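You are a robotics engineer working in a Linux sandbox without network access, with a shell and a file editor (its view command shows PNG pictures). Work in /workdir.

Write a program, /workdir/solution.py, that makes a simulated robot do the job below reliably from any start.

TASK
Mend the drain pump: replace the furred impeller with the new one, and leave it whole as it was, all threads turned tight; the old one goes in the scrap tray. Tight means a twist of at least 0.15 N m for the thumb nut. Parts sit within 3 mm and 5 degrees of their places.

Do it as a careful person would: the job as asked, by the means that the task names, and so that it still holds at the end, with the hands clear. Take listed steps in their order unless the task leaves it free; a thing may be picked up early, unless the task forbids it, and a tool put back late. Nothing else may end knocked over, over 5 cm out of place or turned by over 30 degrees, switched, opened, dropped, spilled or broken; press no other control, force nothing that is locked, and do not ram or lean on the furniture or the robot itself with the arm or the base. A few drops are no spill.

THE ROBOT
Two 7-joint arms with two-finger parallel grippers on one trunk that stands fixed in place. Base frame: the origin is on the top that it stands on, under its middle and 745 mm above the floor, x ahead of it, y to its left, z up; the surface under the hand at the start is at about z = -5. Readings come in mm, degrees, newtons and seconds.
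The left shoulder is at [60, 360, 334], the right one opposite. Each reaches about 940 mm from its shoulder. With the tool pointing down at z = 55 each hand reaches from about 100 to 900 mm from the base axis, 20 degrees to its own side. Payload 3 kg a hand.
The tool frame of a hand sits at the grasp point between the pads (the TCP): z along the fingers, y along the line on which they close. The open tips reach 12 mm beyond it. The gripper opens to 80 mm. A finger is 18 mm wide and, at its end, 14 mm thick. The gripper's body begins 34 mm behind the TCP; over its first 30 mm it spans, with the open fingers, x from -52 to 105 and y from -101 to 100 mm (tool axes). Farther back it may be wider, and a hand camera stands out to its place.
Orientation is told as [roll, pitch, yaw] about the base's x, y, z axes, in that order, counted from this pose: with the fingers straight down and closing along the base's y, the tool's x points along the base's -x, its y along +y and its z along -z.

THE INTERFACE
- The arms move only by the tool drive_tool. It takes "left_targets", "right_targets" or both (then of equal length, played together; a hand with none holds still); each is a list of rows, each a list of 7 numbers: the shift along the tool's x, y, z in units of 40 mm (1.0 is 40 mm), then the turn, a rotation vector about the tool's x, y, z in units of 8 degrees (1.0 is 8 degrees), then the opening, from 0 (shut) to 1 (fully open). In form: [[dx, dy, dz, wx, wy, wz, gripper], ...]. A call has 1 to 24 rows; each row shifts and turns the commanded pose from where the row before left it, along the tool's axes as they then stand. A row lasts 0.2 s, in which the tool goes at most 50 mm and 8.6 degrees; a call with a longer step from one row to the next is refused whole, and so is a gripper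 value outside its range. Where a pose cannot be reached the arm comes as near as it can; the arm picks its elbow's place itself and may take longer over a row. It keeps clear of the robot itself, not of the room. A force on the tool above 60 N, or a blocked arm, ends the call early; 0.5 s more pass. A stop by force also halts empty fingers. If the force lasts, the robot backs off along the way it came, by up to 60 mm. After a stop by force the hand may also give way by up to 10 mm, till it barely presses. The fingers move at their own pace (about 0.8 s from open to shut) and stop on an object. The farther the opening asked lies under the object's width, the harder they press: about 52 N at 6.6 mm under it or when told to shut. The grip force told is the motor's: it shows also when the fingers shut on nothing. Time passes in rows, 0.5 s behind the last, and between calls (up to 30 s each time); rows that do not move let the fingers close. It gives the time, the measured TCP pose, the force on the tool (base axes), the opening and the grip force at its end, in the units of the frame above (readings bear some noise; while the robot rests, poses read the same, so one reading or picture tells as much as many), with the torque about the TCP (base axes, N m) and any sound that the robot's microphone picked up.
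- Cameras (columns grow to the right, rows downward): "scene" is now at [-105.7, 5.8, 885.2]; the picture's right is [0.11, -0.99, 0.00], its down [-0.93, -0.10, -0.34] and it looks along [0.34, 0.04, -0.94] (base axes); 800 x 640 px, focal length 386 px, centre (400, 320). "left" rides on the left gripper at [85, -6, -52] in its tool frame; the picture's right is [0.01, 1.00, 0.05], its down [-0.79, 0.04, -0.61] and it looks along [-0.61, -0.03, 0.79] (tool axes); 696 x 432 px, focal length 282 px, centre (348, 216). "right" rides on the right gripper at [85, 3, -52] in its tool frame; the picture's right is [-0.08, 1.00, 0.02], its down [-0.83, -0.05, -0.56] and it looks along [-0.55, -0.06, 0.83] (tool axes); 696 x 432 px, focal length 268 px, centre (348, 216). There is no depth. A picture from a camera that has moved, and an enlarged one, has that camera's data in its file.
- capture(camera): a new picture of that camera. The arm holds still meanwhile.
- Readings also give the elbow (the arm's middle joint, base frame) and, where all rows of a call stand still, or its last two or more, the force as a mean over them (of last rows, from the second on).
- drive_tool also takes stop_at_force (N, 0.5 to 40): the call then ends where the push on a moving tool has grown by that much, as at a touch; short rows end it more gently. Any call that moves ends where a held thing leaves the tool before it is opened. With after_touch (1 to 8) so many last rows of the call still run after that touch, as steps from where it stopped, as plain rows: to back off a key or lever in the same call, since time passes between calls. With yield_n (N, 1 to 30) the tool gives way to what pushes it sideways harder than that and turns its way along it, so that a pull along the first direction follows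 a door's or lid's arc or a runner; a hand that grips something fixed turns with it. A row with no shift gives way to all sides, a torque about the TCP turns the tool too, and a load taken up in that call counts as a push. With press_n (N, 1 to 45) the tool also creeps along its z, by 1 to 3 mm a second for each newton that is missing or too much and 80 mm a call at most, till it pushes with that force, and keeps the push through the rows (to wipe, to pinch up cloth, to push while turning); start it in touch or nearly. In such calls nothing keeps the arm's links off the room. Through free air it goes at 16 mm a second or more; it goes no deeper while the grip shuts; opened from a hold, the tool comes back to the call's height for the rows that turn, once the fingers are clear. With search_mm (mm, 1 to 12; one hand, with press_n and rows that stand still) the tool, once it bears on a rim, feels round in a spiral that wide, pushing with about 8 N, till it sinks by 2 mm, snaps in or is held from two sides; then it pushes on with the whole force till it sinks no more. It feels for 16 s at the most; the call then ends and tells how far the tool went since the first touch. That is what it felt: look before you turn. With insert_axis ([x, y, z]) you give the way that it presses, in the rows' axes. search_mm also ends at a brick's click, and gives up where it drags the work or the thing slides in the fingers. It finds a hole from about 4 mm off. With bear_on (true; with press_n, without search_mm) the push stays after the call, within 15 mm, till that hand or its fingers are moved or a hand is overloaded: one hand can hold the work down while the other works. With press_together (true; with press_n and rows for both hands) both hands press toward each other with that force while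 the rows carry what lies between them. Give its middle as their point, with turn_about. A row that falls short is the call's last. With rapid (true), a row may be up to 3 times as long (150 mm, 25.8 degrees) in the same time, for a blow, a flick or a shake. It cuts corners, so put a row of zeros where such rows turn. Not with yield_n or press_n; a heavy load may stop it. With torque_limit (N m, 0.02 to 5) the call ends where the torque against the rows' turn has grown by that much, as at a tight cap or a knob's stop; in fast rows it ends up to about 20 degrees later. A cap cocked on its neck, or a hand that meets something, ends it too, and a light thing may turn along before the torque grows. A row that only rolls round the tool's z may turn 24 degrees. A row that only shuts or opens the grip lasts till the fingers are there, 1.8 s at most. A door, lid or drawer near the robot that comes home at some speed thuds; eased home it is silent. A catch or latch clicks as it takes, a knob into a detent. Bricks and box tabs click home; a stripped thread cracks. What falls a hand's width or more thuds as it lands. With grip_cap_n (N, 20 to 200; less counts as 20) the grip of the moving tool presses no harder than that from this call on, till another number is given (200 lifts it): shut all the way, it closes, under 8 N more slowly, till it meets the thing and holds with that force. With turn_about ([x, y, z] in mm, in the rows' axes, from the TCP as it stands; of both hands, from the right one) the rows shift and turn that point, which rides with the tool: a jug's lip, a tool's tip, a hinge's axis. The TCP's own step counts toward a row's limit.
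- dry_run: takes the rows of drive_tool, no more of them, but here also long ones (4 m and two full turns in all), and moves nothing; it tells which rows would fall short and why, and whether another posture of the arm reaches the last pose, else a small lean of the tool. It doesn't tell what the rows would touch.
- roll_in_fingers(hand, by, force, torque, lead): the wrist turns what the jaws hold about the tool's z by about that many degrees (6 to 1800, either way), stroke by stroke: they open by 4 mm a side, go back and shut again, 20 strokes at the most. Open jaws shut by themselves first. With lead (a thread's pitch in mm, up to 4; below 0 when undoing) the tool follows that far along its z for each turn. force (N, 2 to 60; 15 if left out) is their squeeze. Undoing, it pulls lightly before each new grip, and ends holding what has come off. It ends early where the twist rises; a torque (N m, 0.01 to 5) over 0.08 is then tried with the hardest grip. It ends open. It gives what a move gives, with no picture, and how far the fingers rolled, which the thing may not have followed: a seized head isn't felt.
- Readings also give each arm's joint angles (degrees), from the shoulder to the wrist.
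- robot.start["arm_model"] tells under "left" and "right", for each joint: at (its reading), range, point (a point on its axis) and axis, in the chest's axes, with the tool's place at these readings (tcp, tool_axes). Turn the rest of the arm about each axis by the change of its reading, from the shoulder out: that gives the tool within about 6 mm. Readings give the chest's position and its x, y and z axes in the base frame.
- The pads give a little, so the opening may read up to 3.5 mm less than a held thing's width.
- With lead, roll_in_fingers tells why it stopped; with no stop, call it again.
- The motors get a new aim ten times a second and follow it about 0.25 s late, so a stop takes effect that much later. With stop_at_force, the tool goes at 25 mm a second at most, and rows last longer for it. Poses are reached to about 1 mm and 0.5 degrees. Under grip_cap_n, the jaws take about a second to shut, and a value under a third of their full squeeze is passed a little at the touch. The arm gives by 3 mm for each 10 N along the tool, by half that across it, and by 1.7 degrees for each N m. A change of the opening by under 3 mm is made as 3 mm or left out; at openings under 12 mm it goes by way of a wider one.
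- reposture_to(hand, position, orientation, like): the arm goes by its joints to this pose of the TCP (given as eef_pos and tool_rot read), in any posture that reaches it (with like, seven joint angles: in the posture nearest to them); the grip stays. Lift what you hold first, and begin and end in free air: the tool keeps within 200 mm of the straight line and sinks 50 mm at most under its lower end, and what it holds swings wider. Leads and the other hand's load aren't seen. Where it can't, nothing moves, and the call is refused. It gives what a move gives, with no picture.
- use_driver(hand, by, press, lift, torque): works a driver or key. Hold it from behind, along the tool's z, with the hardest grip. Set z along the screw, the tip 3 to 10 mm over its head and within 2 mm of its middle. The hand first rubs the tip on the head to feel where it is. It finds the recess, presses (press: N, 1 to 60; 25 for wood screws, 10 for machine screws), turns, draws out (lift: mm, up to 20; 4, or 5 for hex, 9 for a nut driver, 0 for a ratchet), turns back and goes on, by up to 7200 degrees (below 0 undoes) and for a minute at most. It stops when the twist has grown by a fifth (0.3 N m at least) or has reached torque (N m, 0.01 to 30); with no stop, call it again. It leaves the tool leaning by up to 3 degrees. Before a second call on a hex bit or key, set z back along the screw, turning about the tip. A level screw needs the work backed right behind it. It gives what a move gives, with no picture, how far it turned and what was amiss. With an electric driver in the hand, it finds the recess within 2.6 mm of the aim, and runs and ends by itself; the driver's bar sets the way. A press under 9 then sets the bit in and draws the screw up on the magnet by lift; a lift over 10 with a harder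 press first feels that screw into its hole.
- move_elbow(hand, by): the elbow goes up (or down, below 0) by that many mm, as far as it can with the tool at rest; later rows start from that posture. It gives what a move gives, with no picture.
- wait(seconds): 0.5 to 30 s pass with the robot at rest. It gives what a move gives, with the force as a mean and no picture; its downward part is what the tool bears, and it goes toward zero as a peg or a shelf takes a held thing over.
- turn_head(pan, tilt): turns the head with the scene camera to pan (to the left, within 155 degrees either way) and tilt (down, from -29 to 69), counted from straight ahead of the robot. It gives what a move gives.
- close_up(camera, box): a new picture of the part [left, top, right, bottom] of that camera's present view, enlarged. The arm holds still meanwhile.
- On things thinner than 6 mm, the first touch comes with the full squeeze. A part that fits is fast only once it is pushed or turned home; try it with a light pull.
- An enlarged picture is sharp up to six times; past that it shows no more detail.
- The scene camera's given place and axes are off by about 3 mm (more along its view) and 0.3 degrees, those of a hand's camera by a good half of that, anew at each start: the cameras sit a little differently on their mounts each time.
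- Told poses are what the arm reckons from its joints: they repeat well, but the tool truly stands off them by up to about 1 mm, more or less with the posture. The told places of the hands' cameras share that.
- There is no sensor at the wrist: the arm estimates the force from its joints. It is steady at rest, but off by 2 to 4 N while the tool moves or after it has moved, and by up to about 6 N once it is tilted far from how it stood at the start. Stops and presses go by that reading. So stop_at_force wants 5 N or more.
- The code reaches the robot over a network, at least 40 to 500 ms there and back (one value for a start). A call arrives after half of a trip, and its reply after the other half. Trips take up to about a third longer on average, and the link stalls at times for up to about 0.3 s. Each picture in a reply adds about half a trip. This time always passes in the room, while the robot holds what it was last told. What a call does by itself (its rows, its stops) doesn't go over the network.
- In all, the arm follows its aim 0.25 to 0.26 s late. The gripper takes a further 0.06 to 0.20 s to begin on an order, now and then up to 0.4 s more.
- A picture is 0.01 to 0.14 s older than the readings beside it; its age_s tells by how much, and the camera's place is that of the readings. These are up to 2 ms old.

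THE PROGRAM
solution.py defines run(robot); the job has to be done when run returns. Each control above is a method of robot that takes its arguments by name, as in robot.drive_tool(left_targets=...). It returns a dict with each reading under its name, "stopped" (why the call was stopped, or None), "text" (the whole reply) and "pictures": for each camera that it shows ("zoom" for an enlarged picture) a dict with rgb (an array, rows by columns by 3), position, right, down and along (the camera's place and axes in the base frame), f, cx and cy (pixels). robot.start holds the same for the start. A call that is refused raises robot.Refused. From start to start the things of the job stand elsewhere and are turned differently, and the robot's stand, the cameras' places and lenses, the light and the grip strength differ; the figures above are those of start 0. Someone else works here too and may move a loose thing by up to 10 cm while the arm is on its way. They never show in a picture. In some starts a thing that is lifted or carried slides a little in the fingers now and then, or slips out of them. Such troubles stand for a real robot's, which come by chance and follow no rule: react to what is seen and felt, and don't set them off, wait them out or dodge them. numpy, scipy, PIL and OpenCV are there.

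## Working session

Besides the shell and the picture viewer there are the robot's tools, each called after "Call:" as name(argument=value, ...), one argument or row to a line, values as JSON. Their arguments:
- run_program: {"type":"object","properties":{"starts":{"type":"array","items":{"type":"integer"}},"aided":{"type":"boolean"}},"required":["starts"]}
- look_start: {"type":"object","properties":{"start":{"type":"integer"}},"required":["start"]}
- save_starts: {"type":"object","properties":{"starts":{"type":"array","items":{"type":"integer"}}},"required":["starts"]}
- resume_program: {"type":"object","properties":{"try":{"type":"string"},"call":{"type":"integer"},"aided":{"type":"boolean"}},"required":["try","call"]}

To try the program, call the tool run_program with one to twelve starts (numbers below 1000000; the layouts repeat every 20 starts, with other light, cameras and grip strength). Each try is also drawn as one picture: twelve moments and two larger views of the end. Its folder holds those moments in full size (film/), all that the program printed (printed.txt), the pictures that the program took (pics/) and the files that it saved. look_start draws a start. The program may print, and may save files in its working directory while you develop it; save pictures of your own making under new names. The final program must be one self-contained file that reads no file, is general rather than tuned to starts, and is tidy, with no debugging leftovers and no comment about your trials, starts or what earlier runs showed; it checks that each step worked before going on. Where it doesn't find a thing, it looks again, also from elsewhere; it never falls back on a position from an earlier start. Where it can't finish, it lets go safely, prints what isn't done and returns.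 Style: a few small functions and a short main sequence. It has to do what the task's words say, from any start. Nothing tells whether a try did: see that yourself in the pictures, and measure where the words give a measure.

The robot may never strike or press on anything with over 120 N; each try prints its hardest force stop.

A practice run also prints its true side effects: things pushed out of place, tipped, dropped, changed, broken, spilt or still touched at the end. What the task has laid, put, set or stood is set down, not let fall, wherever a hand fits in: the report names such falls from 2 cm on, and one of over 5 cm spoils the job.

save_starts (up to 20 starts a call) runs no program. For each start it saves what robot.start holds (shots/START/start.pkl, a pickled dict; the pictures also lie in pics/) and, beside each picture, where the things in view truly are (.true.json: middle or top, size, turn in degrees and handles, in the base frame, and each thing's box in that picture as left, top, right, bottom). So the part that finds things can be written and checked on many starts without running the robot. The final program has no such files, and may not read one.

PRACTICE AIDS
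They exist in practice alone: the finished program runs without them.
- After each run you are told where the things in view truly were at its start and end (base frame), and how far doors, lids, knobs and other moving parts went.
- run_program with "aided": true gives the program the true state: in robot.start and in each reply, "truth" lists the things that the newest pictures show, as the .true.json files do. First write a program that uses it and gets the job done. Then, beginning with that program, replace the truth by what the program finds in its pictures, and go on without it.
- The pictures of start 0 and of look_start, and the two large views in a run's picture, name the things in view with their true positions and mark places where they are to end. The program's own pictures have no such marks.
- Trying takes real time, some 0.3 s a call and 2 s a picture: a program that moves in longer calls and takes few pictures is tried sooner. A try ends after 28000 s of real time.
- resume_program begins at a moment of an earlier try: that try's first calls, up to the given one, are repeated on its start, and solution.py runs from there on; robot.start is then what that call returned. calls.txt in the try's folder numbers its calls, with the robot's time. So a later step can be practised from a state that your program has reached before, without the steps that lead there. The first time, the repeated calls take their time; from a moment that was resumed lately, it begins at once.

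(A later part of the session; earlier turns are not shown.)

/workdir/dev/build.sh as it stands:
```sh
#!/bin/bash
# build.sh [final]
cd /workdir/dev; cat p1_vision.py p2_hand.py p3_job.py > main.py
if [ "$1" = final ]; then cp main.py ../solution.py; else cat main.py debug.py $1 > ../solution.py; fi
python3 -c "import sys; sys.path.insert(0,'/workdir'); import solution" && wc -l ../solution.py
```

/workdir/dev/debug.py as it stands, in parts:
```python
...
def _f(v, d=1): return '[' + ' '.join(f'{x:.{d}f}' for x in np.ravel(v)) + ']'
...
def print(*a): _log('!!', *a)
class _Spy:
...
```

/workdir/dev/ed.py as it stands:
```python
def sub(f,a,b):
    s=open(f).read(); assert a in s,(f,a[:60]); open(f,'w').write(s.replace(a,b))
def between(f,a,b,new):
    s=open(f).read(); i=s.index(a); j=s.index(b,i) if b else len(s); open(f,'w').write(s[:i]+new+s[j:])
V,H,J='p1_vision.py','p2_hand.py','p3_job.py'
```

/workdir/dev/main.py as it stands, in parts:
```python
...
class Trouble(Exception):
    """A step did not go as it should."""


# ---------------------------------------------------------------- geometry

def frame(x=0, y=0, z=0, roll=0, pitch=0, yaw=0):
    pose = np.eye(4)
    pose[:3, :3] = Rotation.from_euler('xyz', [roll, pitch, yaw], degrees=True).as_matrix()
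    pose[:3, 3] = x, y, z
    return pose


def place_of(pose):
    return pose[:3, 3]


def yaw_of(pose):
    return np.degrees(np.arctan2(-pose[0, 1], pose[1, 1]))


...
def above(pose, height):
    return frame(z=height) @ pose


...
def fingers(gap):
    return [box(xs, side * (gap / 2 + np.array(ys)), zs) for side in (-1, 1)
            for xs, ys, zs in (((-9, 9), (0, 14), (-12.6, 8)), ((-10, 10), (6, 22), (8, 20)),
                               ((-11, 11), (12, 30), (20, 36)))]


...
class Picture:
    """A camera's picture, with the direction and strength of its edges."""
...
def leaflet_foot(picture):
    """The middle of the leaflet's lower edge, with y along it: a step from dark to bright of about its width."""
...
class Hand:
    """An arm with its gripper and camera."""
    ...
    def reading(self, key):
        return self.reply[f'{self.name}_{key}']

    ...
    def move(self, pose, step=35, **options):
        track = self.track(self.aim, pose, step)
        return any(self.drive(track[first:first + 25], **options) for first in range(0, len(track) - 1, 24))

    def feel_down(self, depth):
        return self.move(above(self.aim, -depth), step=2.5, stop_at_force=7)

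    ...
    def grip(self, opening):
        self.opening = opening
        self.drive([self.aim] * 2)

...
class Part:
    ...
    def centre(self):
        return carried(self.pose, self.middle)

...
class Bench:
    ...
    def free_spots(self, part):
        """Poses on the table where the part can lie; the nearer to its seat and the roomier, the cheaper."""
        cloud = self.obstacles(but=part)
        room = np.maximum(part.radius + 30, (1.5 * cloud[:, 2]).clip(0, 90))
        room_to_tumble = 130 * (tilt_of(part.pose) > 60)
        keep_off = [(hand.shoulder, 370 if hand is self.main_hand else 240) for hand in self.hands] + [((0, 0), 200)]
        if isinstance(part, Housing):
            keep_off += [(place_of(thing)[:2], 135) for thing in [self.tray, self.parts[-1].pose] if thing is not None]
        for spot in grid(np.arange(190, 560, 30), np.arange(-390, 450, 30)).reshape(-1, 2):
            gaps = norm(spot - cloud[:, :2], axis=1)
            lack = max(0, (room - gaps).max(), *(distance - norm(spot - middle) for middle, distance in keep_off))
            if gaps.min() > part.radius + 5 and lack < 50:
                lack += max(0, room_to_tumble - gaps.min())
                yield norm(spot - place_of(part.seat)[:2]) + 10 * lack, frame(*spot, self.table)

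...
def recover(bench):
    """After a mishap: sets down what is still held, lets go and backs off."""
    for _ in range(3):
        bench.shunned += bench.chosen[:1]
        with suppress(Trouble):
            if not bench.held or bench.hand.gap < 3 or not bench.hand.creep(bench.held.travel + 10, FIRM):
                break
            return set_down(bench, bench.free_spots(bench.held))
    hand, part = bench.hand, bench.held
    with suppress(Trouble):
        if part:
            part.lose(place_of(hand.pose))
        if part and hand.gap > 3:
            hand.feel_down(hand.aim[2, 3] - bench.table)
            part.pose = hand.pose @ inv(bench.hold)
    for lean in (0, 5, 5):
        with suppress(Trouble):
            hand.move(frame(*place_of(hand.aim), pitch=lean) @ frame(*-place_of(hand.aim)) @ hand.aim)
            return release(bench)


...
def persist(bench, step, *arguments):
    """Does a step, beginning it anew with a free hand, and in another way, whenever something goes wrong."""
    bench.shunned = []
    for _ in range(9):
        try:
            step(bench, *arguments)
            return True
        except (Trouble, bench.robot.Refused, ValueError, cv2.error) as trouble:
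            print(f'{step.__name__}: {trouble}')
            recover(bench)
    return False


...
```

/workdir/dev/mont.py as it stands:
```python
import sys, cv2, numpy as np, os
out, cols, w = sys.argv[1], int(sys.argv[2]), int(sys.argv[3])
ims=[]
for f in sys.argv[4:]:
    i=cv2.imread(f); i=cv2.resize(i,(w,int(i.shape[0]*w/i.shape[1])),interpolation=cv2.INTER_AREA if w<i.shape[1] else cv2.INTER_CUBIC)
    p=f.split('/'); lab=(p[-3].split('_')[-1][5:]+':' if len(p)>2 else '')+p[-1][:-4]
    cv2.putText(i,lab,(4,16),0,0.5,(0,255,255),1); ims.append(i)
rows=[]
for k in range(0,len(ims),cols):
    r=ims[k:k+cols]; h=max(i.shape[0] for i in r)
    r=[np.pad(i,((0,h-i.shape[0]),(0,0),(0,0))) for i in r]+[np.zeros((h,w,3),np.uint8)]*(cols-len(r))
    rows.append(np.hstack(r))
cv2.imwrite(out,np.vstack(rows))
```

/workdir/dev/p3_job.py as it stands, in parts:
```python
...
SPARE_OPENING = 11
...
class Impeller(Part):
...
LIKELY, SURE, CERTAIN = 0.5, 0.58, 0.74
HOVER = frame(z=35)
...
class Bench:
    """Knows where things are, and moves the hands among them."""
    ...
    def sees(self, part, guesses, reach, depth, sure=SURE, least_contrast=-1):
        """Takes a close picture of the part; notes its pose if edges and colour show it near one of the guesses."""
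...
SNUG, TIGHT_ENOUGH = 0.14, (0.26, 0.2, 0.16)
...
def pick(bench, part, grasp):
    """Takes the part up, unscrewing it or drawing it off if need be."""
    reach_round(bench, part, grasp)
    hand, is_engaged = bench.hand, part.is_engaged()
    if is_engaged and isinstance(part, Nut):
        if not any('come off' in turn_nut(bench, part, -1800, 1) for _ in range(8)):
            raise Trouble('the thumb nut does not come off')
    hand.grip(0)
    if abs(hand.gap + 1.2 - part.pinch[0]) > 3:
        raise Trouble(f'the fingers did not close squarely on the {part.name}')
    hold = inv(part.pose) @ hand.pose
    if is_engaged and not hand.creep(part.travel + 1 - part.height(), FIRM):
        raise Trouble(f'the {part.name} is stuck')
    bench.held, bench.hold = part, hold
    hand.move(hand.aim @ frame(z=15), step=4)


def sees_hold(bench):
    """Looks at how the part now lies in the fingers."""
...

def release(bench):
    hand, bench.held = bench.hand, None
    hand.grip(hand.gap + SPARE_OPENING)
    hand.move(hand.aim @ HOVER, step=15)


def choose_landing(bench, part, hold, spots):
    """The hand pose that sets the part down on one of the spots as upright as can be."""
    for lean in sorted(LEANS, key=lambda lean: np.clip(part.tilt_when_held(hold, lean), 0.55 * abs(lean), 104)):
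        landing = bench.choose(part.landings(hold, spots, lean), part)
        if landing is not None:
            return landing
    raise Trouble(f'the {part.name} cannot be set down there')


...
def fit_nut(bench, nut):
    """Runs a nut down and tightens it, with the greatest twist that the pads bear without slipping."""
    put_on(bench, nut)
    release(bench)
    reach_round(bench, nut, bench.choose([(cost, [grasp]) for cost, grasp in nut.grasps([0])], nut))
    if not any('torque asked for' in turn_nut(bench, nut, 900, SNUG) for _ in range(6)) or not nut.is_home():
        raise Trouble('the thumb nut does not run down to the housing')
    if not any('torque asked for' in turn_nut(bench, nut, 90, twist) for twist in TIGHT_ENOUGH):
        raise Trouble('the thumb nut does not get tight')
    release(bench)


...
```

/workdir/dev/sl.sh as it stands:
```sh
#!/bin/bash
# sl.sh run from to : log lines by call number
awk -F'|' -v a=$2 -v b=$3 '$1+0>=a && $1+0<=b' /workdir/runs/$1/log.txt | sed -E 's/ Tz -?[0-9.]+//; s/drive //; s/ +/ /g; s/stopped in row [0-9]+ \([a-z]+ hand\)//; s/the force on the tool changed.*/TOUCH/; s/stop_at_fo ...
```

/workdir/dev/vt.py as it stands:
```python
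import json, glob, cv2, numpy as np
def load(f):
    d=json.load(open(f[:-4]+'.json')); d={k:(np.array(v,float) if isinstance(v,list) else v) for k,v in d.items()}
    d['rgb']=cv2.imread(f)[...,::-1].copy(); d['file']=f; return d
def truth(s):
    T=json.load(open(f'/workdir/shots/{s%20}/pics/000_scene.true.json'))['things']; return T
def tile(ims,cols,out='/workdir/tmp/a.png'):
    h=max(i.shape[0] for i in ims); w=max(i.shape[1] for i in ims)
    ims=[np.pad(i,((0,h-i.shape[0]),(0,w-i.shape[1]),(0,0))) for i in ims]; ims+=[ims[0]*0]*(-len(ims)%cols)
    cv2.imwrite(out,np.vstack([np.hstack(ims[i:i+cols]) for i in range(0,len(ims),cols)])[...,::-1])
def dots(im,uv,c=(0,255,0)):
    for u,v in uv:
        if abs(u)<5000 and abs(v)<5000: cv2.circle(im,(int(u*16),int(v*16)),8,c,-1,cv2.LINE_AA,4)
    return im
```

```bash
cd /workdir; dev/sl.sh 039_start119 377 397 | cut -c1-150; echo; dev/sl.sh 039_start114 228 249 | cut -c1-150
```

```text
377|1029 l [369.6 -88.6 69.1] [-0.2 0.1 -30.6] F[-1 1 2] gap 36.6 
378|1030 l [369.2 -89.5 44.4] [-0.2 0.1 -30.1] F[2 1 2] gap 36.6 
379|1035 * l {'saf': 7} [369.4 -90.5 7.5] [-0.2 0.1 -30.1] F[-2 0 3] gap 36.6 : TOUCH
380|1035 m64 new imp(held) 0.71 [368.8 -91.3 -7.2]y89.7t0.5 d[-1.3 0.6 0.8] c0.76
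381|1038 l [369.2 -89.4 7.6] [-0.2 0.1 -30.1] F[-1 -0 2] gap 47.6 
382|1040 l [369.1 -89.7 42.9] [-0.2 0.0 -30.1] F[-1 1 2] gap 47.6 
383|1041 l [369.0 -89.7 66.8] [-0.2 0.1 -30.1] F[-0 1 4] gap 47.6 
384|1047 l [332.3 -6.3 402.7] [0.3 -0.2 -48.3] F[2 2 -0] gap 47.6 
385|1048 l [329.7 1.0 430.7] [-0.1 0.0 -50.1] F[2 -0 2] gap 47.6 
386|1049 l [329.0 0.8 430.5] [0.0 -0.1 -50.0] F[2 -0 2] gap 47.6 
387|1052 l [504.9 380.9 430.2] [-0.3 0.2 0.0] F[2 1 1] gap 47.6 
388|1054 repos l [505.3 380.5 430.2] [0.3 0.0 0.2] F[1 2 1] gap 47.6 
389|1055 r [504.9 -379.8 430.2] [-0.3 -0.1 0.0] F[-1 -1 0] gap 80.0 
390|1058 r [330.4 0.8 429.8] [-0.2 -0.2 49.8] F[-1 -1 1] gap 80.0 
391|1059 repos r [330.1 0.2 429.8] [0.0 -0.1 50.1] F[-1 -3 -0] gap 80.0 
393|1066 r [365.8 -84.8 96.4] [-0.1 0.1 31.4] F[0 0 1] gap 80.0 
394|1067 r [368.6 -91.8 68.8] [-0.1 0.2 30.1] F[1 -0 0] gap 80.0 
395|1068 r [368.5 -91.8 69.0] [-0.1 0.1 30.1] F[1 -0 0] gap 80.0 
396|1068 m65 new imp 0.02 [380.9 -83.0 1.8]y89.4t2.0 d[12.1 8.3 8.9] c0.00
397|1075 r [330.9 -3.8 416.9] [0.0 -0.1 49.2] F[-0 0 0] gap 80.0 

228|654 l [449.6 33.0 68.0] [-0.1 -0.1 -34.1] F[-2 -1 1] gap 37.2 
229|655 l [460.3 59.7 67.5] [-0.1 -0.2 -30.1] F[-1 -1 1] gap 37.2 
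230|656 l [460.7 60.1 43.5] [-0.1 -0.1 -30.1] F[-1 1 1] gap 37.2 
231|660 * l {'saf': 7} [459.8 59.9 8.5] [0.0 -0.1 -30.1] F[-0 2 1] gap 37.2 : TOUCH
232|660 m41 new imp(held) 0.74 [460.3 60.1 -6.4]y89.6t0.7 d[0.1 0.3 0.6] c0.90
233|663 l [459.8 59.9 8.4] [-0.1 -0.1 -30.1] F[-1 2 0] gap 48.3 
234|664 l [459.8 60.1 43.6] [-0.1 -0.1 -30.1] F[-1 1 -1] gap 48.3 
235|665 l [460.1 60.1 65.7] [0.0 -0.1 -30.1] F[0 3 -1] gap 48.3 
236|670 l [346.0 6.1 390.2] [0.2 0.0 -48.0] F[-1 2 0] gap 48.3 
237|672 l [331.4 -1.0 430.7] [-0.1 0.1 -50.2] F[1 2 1] gap 48.3 
238|672 l [331.5 -0.9 430.4] [-0.1 0.2 -50.2] F[1 2 1] gap 48.3 
239|675 l [505.1 380.8 430.1] [0.0 0.1 0.2] F[-2 -0 1] gap 48.3 
240|677 repos l [505.3 379.8 430.2] [0.2 -0.1 0.2] F[0 1 2] gap 48.3 
241|678 r [505.4 -380.1 430.0] [-0.2 -0.1 -0.2] F[1 1 0] gap 80.0 
242|681 r [330.6 -1.4 430.1] [-0.1 -0.2 49.8] F[0 1 -1] gap 80.0 
243|683 repos r [330.6 -0.3 430.2] [-0.1 -0.1 49.8] F[0 -1 0] gap 80.0 
245|689 r [449.8 56.6 96.5] [0.1 0.2 59.4] F[0 -1 0] gap 80.0 
246|690 r [459.4 60.7 69.0] [0.1 0.2 59.9] F[0 -0 -0] gap 80.0 
247|690 r [459.3 60.5 69.0] [0.0 0.1 59.9] F[0 -0 -0] gap 80.0 
248|690 m42 new imp 0.03 [468.0 67.3 -4.8]y120.1t0.8 d[7.6 7.2 1.6] c0.00
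249|697 r [339.2 3.9 402.7] [-0.1 -0.2 51.2] F[1 0 -1] gap 80.0 
```

```bash
cd /workdir/dev; ls ../runs/039_start119/film ../runs/039_start119/pics/*scene*png | tr '\n' ' '; cat > /tmp/t.py <<'E'
from mock import *
d='/workdir/runs/039_start119'
for f in sorted(glob.glob(d+'/pics/*_scene.png')):
    P=Picture(load(f)); L=leaflet_foot(P)
    print(f[-14:], None if L is None else (np.round(place_of(L)),round(yaw_of(L))))
E
PYTHONPATH=.:$PYTHONPATH python3 /tmp/t.py; cd ..; python3 dev/mont.py /tmp/w4.png 2 800 $(ls runs/039_start119/pics/*_scene.png | tail -4)
```

```text
../runs/039_start119/pics/000_scene.png ../runs/039_start119/pics/010_scene.png ../runs/039_start119/pics/013_scene.png ../runs/039_start119/pics/036_scene.png ../runs/039_start119/pics/148_scene.png ../runs/039_start119/pics/239_scene.png ../runs/039_start119/pics/279_scene.png ../runs/039_start119/pics/437_scene.png ../runs/039_start119/pics/466_scene.png ../runs/039_start119/pics/495_scene.png  ../runs/039_start119/film: 00_0s.png 01_34s.png 02_72s.png 03_162s.png 04_413s.png 05_569s.png 06_725s.png 07_857s.png 08_1130s.png 09_1528s.png 10_1746s.png 11_1973s.png /000_scene.png (array([413.,  91.,   0.]), 13)
/010_scene.png (array([413.,  91.,   0.]), 13)
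/013_scene.png (array([413.,  91.,   0.]), 13)
/036_scene.png (array([413.,  91.,   0.]), 13)
/148_scene.png (array([413.,  91.,   0.]), 13)
/239_scene.png (array([427.,  94.,   0.]), 15)
/279_scene.png (array([427.,  94.,   0.]), 15)
/437_scene.png (array([427.,  94.,   0.]), 15)
/466_scene.png (array([427.,  94.,   0.]), 15)
/495_scene.png (array([427.,  94.,   0.]), 15)
```

View /tmp/w4.png

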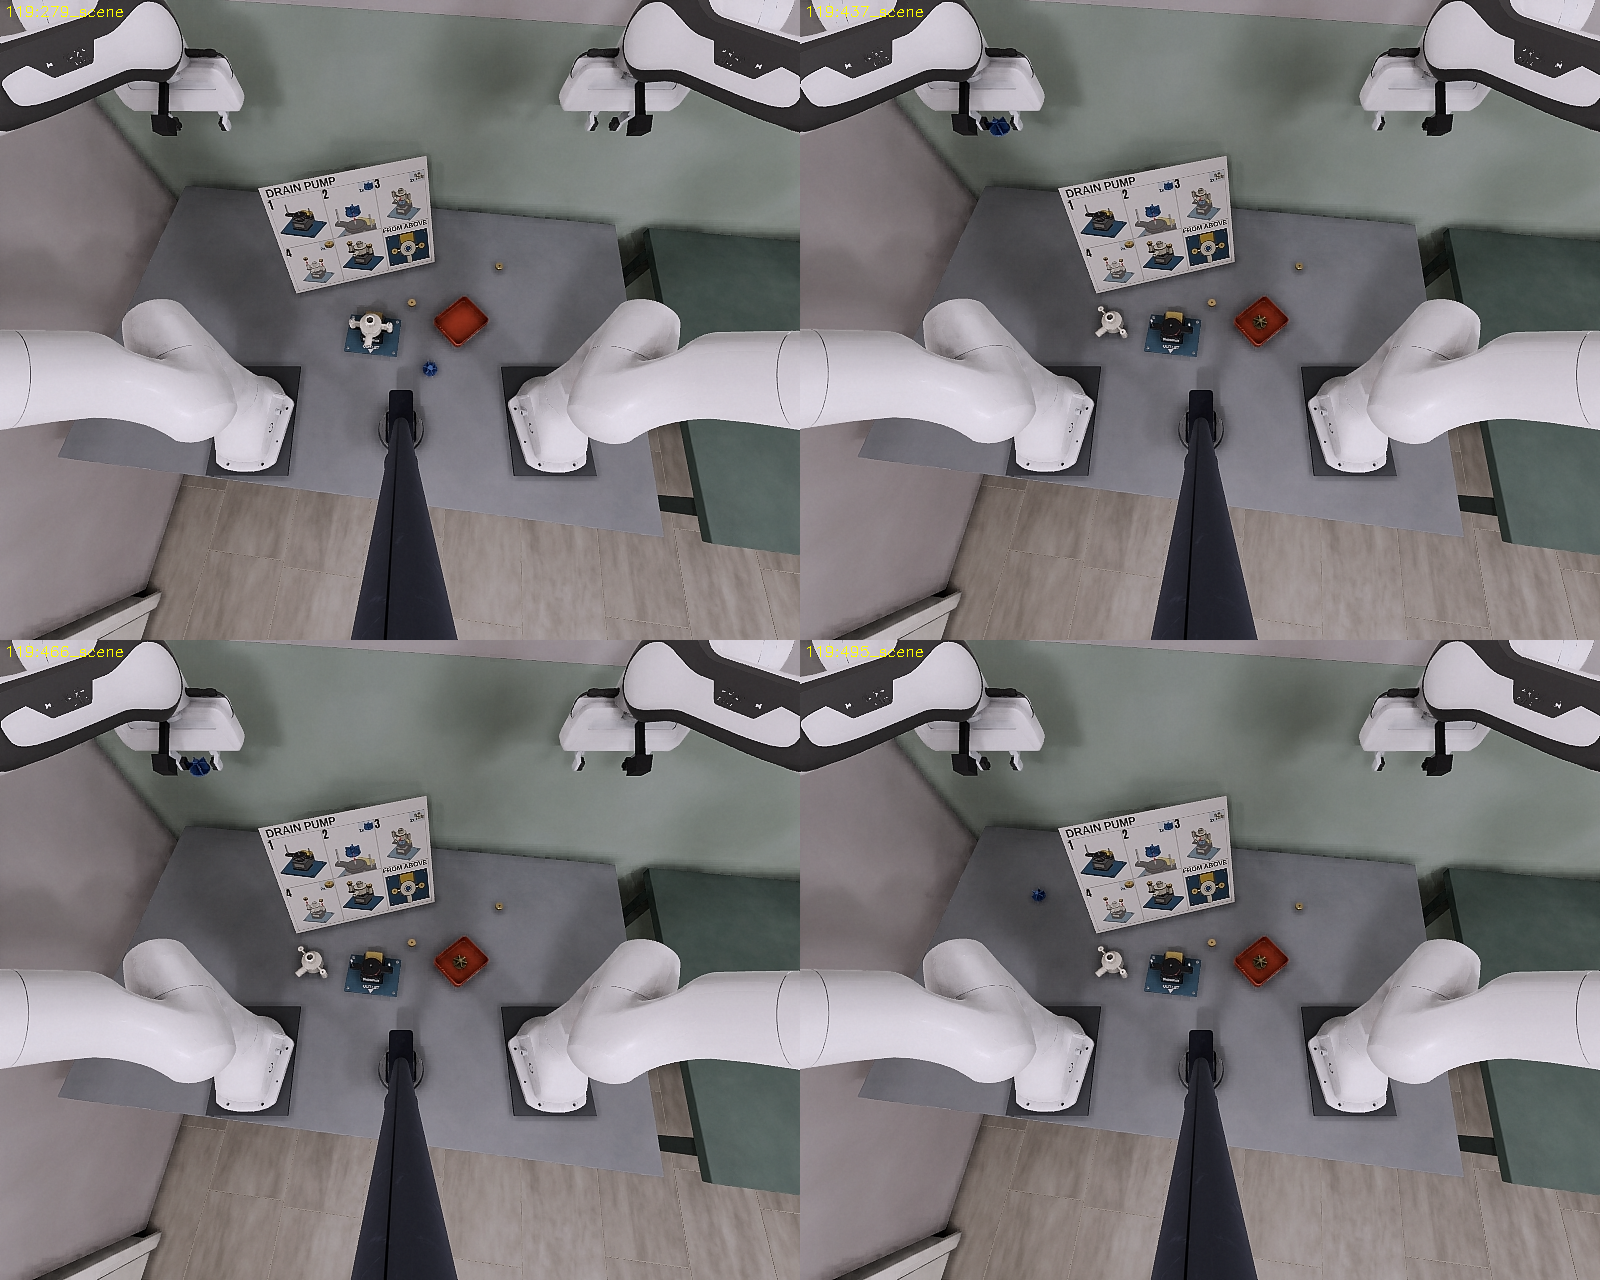

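```bash
cd /workdir; dev/sl.sh 039_start119 397 462 | grep -E ' l |heard' | cut -c1-130; python3 - <<'E'
import cv2,numpy as np,glob
d='/workdir/runs/039_start119/'
a=cv2.resize(cv2.imread(d+'pics/437_scene.png')[90:150,150:246],(696,432),interpolation=cv2.INTER_CUBIC)
b=cv2.resize(cv2.imread(d+'pics/466_scene.png')[90:150,150:246],(696,432),interpolation=cv2.INTER_CUBIC)
cv2.imwrite('/tmp/w5.png',np.vstack([np.hstack([a,b]),np.hstack([cv2.resize(cv2.imread(d+f'm0{n}.jpg'),(696,432)) for n in (63,64)])]))
E
```

```text
458|1174 r [504.1 -380.8 429.5] [0.1 0.1 -0.4] F[0 -0 1] gap 80.0 heard: thud
```

View /tmp/w5.png

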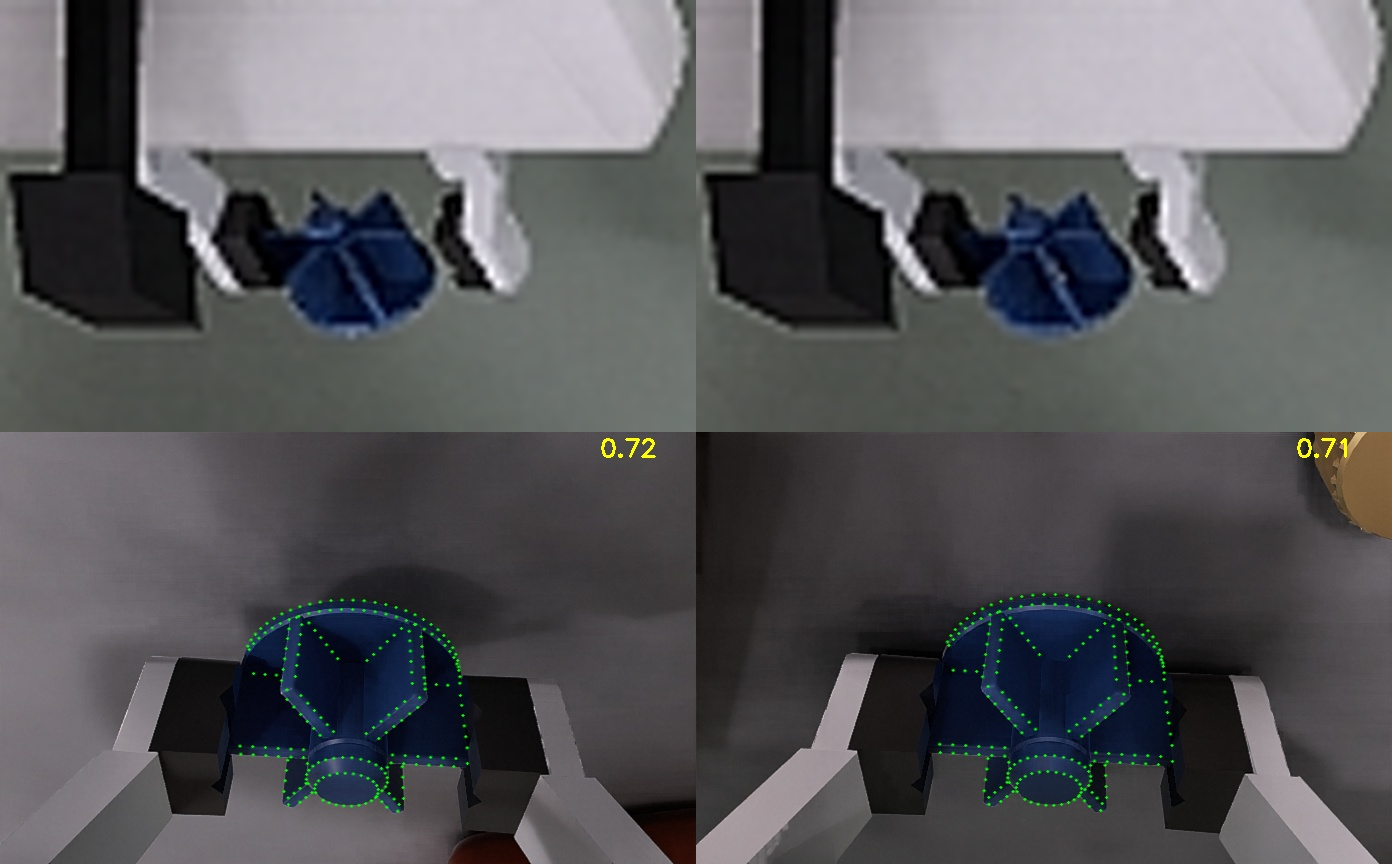

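```bash
cd /workdir; cat > dev/x_cling.py <<'E'

def run(robot):
    robot = _Spy(robot); hand = Hand(robot, 'left'); hand.opening = 0
    def where(tag):
        t = [t for t in robot.capture(camera='left')['truth'] if t['name'] == 'new impeller']
        _bi.print(tag, _f(place_of(hand.pose)), hand.gap, _f(hand.reading('ft_force')), t and (t[0]['centre'], t[0]['yaw'], t[0]['tilt']))
    low = hand.pose; where('held')
    hand.grip(hand.gap + SPARE_OPENING); where('open')
    hand.move(hand.aim @ HOVER, step=15); where('up')
    hand.move(low, step=4, stop_at_force=7); where('down')
    hand.move(hand.aim @ frame(z=-1, yaw=25), step=2); where('twisted')
    hand.move(hand.aim @ HOVER, step=15); where('up')
E
dev/build.sh x_cling.py
```

```text
1224 ../solution.py
```

Call:
resume_program(
  try="039_start119",
  call=380,
  aided=true,
)

```text
start 119: the program ran to its end; ended at 1048 s after 14 calls; force stops 0; side effects: dp impeller is still touched; picture: runs/040_start119/film.png
truly, at the start (base frame, mm): new impeller middle [152.0, -76.0, 3.0], turned -101.0 degrees; pump housing middle [231.0, 77.0, 80.0], turned -97.0 degrees; thumb nut middle [249.0, 122.0, 92.0], turned -148.0 degrees; thumb nut middle [238.0, 29.0, 90.0], turned -97.0 degrees; scrap tray top [282.0, -162.0, -3.0], turned -50.0 degrees; leaflet middle [503.0, 118.0, 123.0], turned -77.0 degrees; scrap tray middle [282.0, -162.0, 6.0], turned -50.0 degrees
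truly, at the end (base frame, mm): new impeller middle [369.0, -85.0, 39.0], turned -36.0 degrees; pump housing middle [270.0, 249.0, 18.0], turned -136.0 degrees; thumb nut middle [461.0, -288.0, -1.0], turned -24.0 degrees; thumb nut middle [341.0, -30.0, -1.0], turned -165.0 degrees; furred impeller middle [282.0, -161.0, 7.0], turned -110.0 degrees; scrap tray top [282.0, -163.0, -3.0], turned -50.0 degrees; scrap tray middle [282.0, -163.0, 6.0], turned -50.0 degrees; leaflet middle [517.0, 123.0, 123.0], turned -75.0 degrees
held [369.2 -89.1 7.5] 36.6 [-0.8 0.1 1.7] ([369.0, -90.0, 3.0], -60.0, 1)
open [369.2 -89.1 7.4] 47.6 [-0.4 0.1 1.6] ([371.0, -86.0, 5.0], -60.0, 5)
up [369.1 -89.3 42.6] 47.6 [-0.1 1.1 3.5] ([371.0, -86.0, 40.0], -60.0, 5)
down [368.7 -89.4 7.6] 47.6 [1.6 1.0 5.7] ([371.0, -86.0, 4.0], -60.0, 4)
twisted [369.7 -89.7 7.5] 47.8 [1.8 -0.5 2.9] ([369.0, -86.0, 4.0], -35.0, 4)
up [369.1 -89.4 42.3] 47.6 [2.5 -0.8 1.6] ([369.0, -85.0, 39.0], -36.0, 4)
```

```bash
cd /workdir; cat > dev/x_cling.py <<'E'

def run(robot):
    robot = _Spy(robot); hand = Hand(robot, 'left'); hand.opening = 0
    def where(tag):
        t = [t for t in robot.capture(camera='left')['truth'] if t['name'] == 'new impeller']
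        _bi.print(tag, _f(place_of(hand.pose)), hand.gap, _f(hand.reading('ft_force')), t and (t[0]['centre'], t[0]['yaw'], t[0]['tilt']))
        return t[0]['centre'][2] < 15
    low = hand.pose
    hand.grip(hand.gap + SPARE_OPENING)
    def regrip(): hand.grip(0); where(' shut'); hand.grip(hand.gap + SPARE_OPENING)
    def pitch():
        for p in (20, -20): hand.move(above(low, 1) @ frame(pitch=p), step=2, stop_at_force=10); where(' p')
        hand.move(low)
    def roll():
        for p in (6, -6): hand.move(above(low, 0) @ frame(roll=p), step=2, stop_at_force=10); where(' r')
        hand.move(low)
    def drag(): hand.feel_down(5); where(' pressed'); hand.grip(70)
    for how in (regrip, drag, pitch, roll):
        how(); where(how.__name__)
        hand.move(hand.aim @ HOVER, step=15)
        if where('up'): break
        hand.move(low, step=4, stop_at_force=7)
E
dev/build.sh x_cling.py
```

```text
1234 ../solution.py
```

Call:
resume_program(
  try="039_start119",
  call=380,
  aided=true,
)

```text
start 119: the program ran to its end; ended at 1063 s after 26 calls; force stops 0; side effects: none; picture: runs/041_start119/film.png
truly, at the start (base frame, mm): new impeller middle [152.0, -76.0, 3.0], turned -101.0 degrees; pump housing middle [231.0, 77.0, 80.0], turned -97.0 degrees; thumb nut middle [249.0, 122.0, 92.0], turned -148.0 degrees; thumb nut middle [238.0, 29.0, 90.0], turned -97.0 degrees; scrap tray top [282.0, -162.0, -3.0], turned -50.0 degrees; leaflet middle [503.0, 118.0, 123.0], turned -77.0 degrees; scrap tray middle [282.0, -162.0, 6.0], turned -50.0 degrees
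truly, at the end (base frame, mm): new impeller middle [378.0, -77.0, 3.0], turned -57.0 degrees; pump housing middle [270.0, 249.0, 18.0], turned -136.0 degrees; thumb nut middle [461.0, -288.0, -1.0], turned -24.0 degrees; thumb nut middle [341.0, -30.0, -1.0], turned -165.0 degrees; furred impeller middle [282.0, -161.0, 7.0], turned -110.0 degrees; scrap tray top [282.0, -163.0, -3.0], turned -50.0 degrees; scrap tray middle [282.0, -163.0, 6.0], turned -50.0 degrees; leaflet middle [517.0, 123.0, 123.0], turned -75.0 degrees
 shut [369.3 -89.4 7.7] 37.0 [-0.9 0.1 2.1] ([369.0, -90.0, 4.0], -60.0, 4)
regrip [369.4 -89.4 7.7] 47.9 [-0.7 0.0 2.2] ([371.0, -86.0, 5.0], -60.0, 5)
up [368.9 -89.8 42.6] 47.9 [1.4 0.3 1.8] ([371.0, -86.0, 39.0], -60.0, 4)
 pressed [369.0 -89.5 7.6] 47.9 [1.8 0.5 1.3] ([371.0, -86.0, 4.0], -60.0, 4)
drag [369.0 -89.5 7.7] 70.0 [1.8 0.5 1.0] ([377.0, -76.0, 5.0], -60.0, 5)
up [368.9 -89.6 42.8] 70.0 [2.2 0.4 0.3] ([377.0, -76.0, 39.0], -60.0, 3)
 p [369.4 -89.1 8.0] 70.0 [1.1 0.3 1.7] ([378.0, -77.0, 3.0], -57.0, 0)
 p [369.7 -88.5 8.5] 70.0 [1.7 -1.0 1.1] ([378.0, -77.0, 3.0], -57.0, 0)
pitch [368.8 -88.9 7.3] 70.0 [1.6 -0.6 1.0] ([378.0, -77.0, 3.0], -57.0, 0)
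up [369.8 -88.8 42.6] 70.0 [2.6 0.1 2.9] ([378.0, -77.0, 3.0], -57.0, 0)
```

```bash
cd /workdir/dev; cat > /tmp/e.py <<'E'
from ed import *
between(J,"def release(","def choose_landing(",'''def clings(bench, part):
    """Whether the part has come up with the opened fingers."""
    known, in_hand = part.pose, bench.hand.pose @ inv(bench.hold)
    is_there = bench.sees(part, [in_hand], 8, 8, LIKELY, 0.35) and norm(place_of(part.pose) - place_of(in_hand)) < 15
    part.pose = known
    return is_there


def release(bench):
    """Opens the fingers and backs off. An impeller that clings to a pad by a vane is put back and rocked loose."""
    hand, part, bench.held = bench.hand, bench.held, None
    hand.grip(hand.gap + SPARE_OPENING)
    low = hand.aim
    hand.move(low @ HOVER, step=15)
    for rock in (12, -12, 20, -20):
        if not (isinstance(part, Impeller) and clings(bench, part)):
            return
        for pose in (low, above(low, 1) @ frame(pitch=rock), low @ HOVER):
            hand.move(pose, step=4, stop_at_force=10)


''')
sub(J,"-1800, 1) for _ in range(8))","-1800, 1) for _ in range(10))")
sub(J,"900, SNUG) for _ in range(6))","900, SNUG) for _ in range(10))")
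E
PYTHONPATH=.:$PYTHONPATH python3 /tmp/e.py
cat > x_cling.py <<'E'

def run(robot):
    b = Bench(_Spy(robot)); b.hand = hand = b.hands[1]; hand.opening = 0; hand.camera_error = np.zeros(3)
    part = Impeller('new impeller', 'blue', 0.976, frame(244, 75, 58)); part.pose = frame(368.8, -91.3, -7.2, yaw=89.7)
    b.held, b.hold = part, inv(part.pose) @ hand.pose
    sees_hold(b); release(b)
    _bi.print(open('log.txt').read()[-1500:])
E
./build.sh x_cling.py; cd ..; dev/sl.sh 039_start114 273 312 | cut -c1-150 | grep -v ' m[0-9]' | sed -n '8,24p'; grep -E 'thumb n |housing ' runs/039_start114/log.txt | awk -F'|' '$1<195' | grep -E ' -[0-9]\.[0-9]\]y' | cut -c1-70
```

```text
1234 ../solution.py
284|770 r [407.4 15.3 26.7] [-0.1 12.8 -29.7] F[2 -1 -0] gap 37.0 
287|773 r [407.2 15.3 76.0] [-0.1 12.8 -29.7] F[2 -1 -0] gap 37.0 
288|776 r [429.7 59.6 75.9] [0.1 13.1 60.0] F[-1 -0 0] gap 37.0 
289|777 r [430.5 60.7 47.9] [0.1 13.0 59.9] F[-0 0 2] gap 37.0 
290|781 * r {'saf': 7} [430.8 62.4 12.3] [0.1 13.0 59.9] F[0 0 1] gap 37.0 : TOUCH
292|784 r [430.8 61.2 12.4] [0.1 13.0 59.9] F[-1 1 0] gap 48.1 
293|785 r [434.7 67.7 47.0] [0.1 13.0 59.9] F[0 -1 0] gap 48.1 
295|786 r [434.7 68.3 65.3] [0.1 13.0 59.9] F[-1 -0 -1] gap 48.1 
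296|787 r [430.1 61.6 68.6] [0.1 -0.2 60.0] F[1 1 0] gap 48.1 
297|788 r [430.2 61.7 68.6] [0.1 -0.2 59.9] F[1 1 0] gap 80.0 
300|790 r [430.2 61.7 68.5] [0.1 -0.2 60.0] F[1 1 0] gap 80.0 
301|791 r [430.2 61.7 68.5] [0.1 -0.2 59.9] F[1 1 0] gap 80.0 
304|794 r [430.3 61.5 68.4] [-0.1 0.1 60.3] F[0 1 0] gap 80.0 
305|794 r [430.4 61.7 68.6] [0.0 0.1 60.3] F[0 1 0] gap 80.0 
308|797 r [430.3 61.7 68.6] [0.0 0.1 60.3] F[0 1 0] gap 49.0 
309|798 r [434.4 68.5 66.6] [-0.1 13.1 59.9] F[0 -1 0] gap 49.0 
310|799 r [434.5 68.1 45.0] [-0.1 13.1 59.9] F[0 0 2] gap 49.0 
69|266  m13 thumb n 0.81 [400.6 -89.9 -6.3]y118.1t0.4 d[1.1 -0.2 -0.7]
112|498  m22 thumb n 0.76 [309.9 210.0 -6.2]y149.1t0.2 d[0.3 0.4 -0.6]
152|546  m28 housing 0.89 [430.5 180.1 -6.3]y-0.1t0.2 d[0.1 -0.3 -0.5]
```

Call:
resume_program(
  try="039_start119",
  call=380,
  aided=true,
)

```text
start 119: the program ran to its end; ended at 1050 s after 11 calls; force stops 0; side effects: none; picture: runs/042_start119/film.png
truly, at the start (base frame, mm): new impeller middle [152.0, -76.0, 3.0], turned -101.0 degrees; pump housing middle [231.0, 77.0, 80.0], turned -97.0 degrees; thumb nut middle [249.0, 122.0, 92.0], turned -148.0 degrees; thumb nut middle [238.0, 29.0, 90.0], turned -97.0 degrees; scrap tray top [282.0, -162.0, -3.0], turned -50.0 degrees; leaflet middle [503.0, 118.0, 123.0], turned -77.0 degrees; scrap tray middle [282.0, -162.0, 6.0], turned -50.0 degrees
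truly, at the end (base frame, mm): new impeller middle [368.0, -89.0, 3.0], turned -59.0 degrees; pump housing middle [270.0, 249.0, 18.0], turned -136.0 degrees; thumb nut middle [461.0, -288.0, -1.0], turned -24.0 degrees; thumb nut middle [341.0, -30.0, -1.0], turned -165.0 degrees; furred impeller middle [282.0, -161.0, 7.0], turned -110.0 degrees; scrap tray top [282.0, -163.0, -3.0], turned -50.0 degrees; scrap tray middle [282.0, -163.0, 6.0], turned -50.0 degrees; leaflet middle [517.0, 123.0, 123.0], turned -75.0 degrees
1|0  m1 new imp(held) 0.76 [371.0 -90.4 -8.1]y89.7t0.5 d[2.2 0.9 -0.9] TRUE new imp[369 -90 3]t1 c0.74
2|1041     drive l  [369.4 -89.3 7.6] [-0.2 0.1 -30.1] F[-1 -0 2] Tz 0.09 gap 47.6 j[56 35 -0 125 1 20 24]  
3|1042     drive l  [369.2 -89.5 42.2] [-0.2 0.1 -30.1] F[2 -0 -0] Tz 0.01 gap 47.6 j[56 30 -1 127 1 24 24]  
4|1042  m2 new imp 0.62 [374.5 -87.5 27.5]y89.8t5.2 d[3.6 3.2 1.1] TRUE new imp[371 -86 40]t5 c0.77
5|1046  * drive l {'stop_at_force': 10} [369.1 -89.9 7.6] [-0.2 0.1 -30.1] F[2 -2 -0] Tz 0.17 gap 47.6 j[56 35 -0 125 1 20 24]  
6|1047  * drive l {'stop_at_force': 10} [368.8 -89.4 8.4] [-0.1 12.0 -30.0] F[2 1 -1] Tz 0.1 gap 47.6 j[51 37 4 117 4 37 20]  
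7|1050  * drive l {'stop_at_force': 10} [369.0 -90.0 42.3] [-0.2 -0.1 -30.0] F[2 2 2] Tz 0.03 gap 47.6 j[56 30 0 127 0 24 25]  
8|1050  m3 new imp 0.09 [370.9 -91.1 19.9]y90.3t2.0 d[0.2 0.1 -6.6] TRUE new imp[368 -89 3]t0 c-0.11
```

```bash
cd /workdir/dev; cat > /tmp/e.py <<'E'
from ed import *
sub(J,"""        keep_off = [(hand.shoulder, 370 if hand is self.main_hand else 240) for hand in self.hands] + [((0, 0), 200)]
""","""        keep_off = [(hand.shoulder, 370 if hand is self.main_hand else 240) for hand in self.hands]
        keep_off += [((0, 0), 200), (part.centre[:2], 70)]
""")
sub(V,'''    """A step did not go as it should."""

''','''    """A step did not go as it should."""


MISHAPS = (Trouble, ValueError, cv2.error)

''')
sub(J,"except (Trouble, bench.robot.Refused, ValueError, cv2.error) as trouble:","except MISHAPS as trouble:")
sub(J,"""        bench.shunned += bench.chosen[:1]
        with suppress(Trouble):""","""        bench.shunned += bench.chosen[:1]
        with suppress(*MISHAPS):""")
E
PYTHONPATH=.:$PYTHONPATH python3 /tmp/e.py; ./build.sh final; awk 'length>120' main.py; python3 -m pyflakes main.py 2>&1 | head
```

```text
1174 ../solution.py
python3.13: No module named pyflakes
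```

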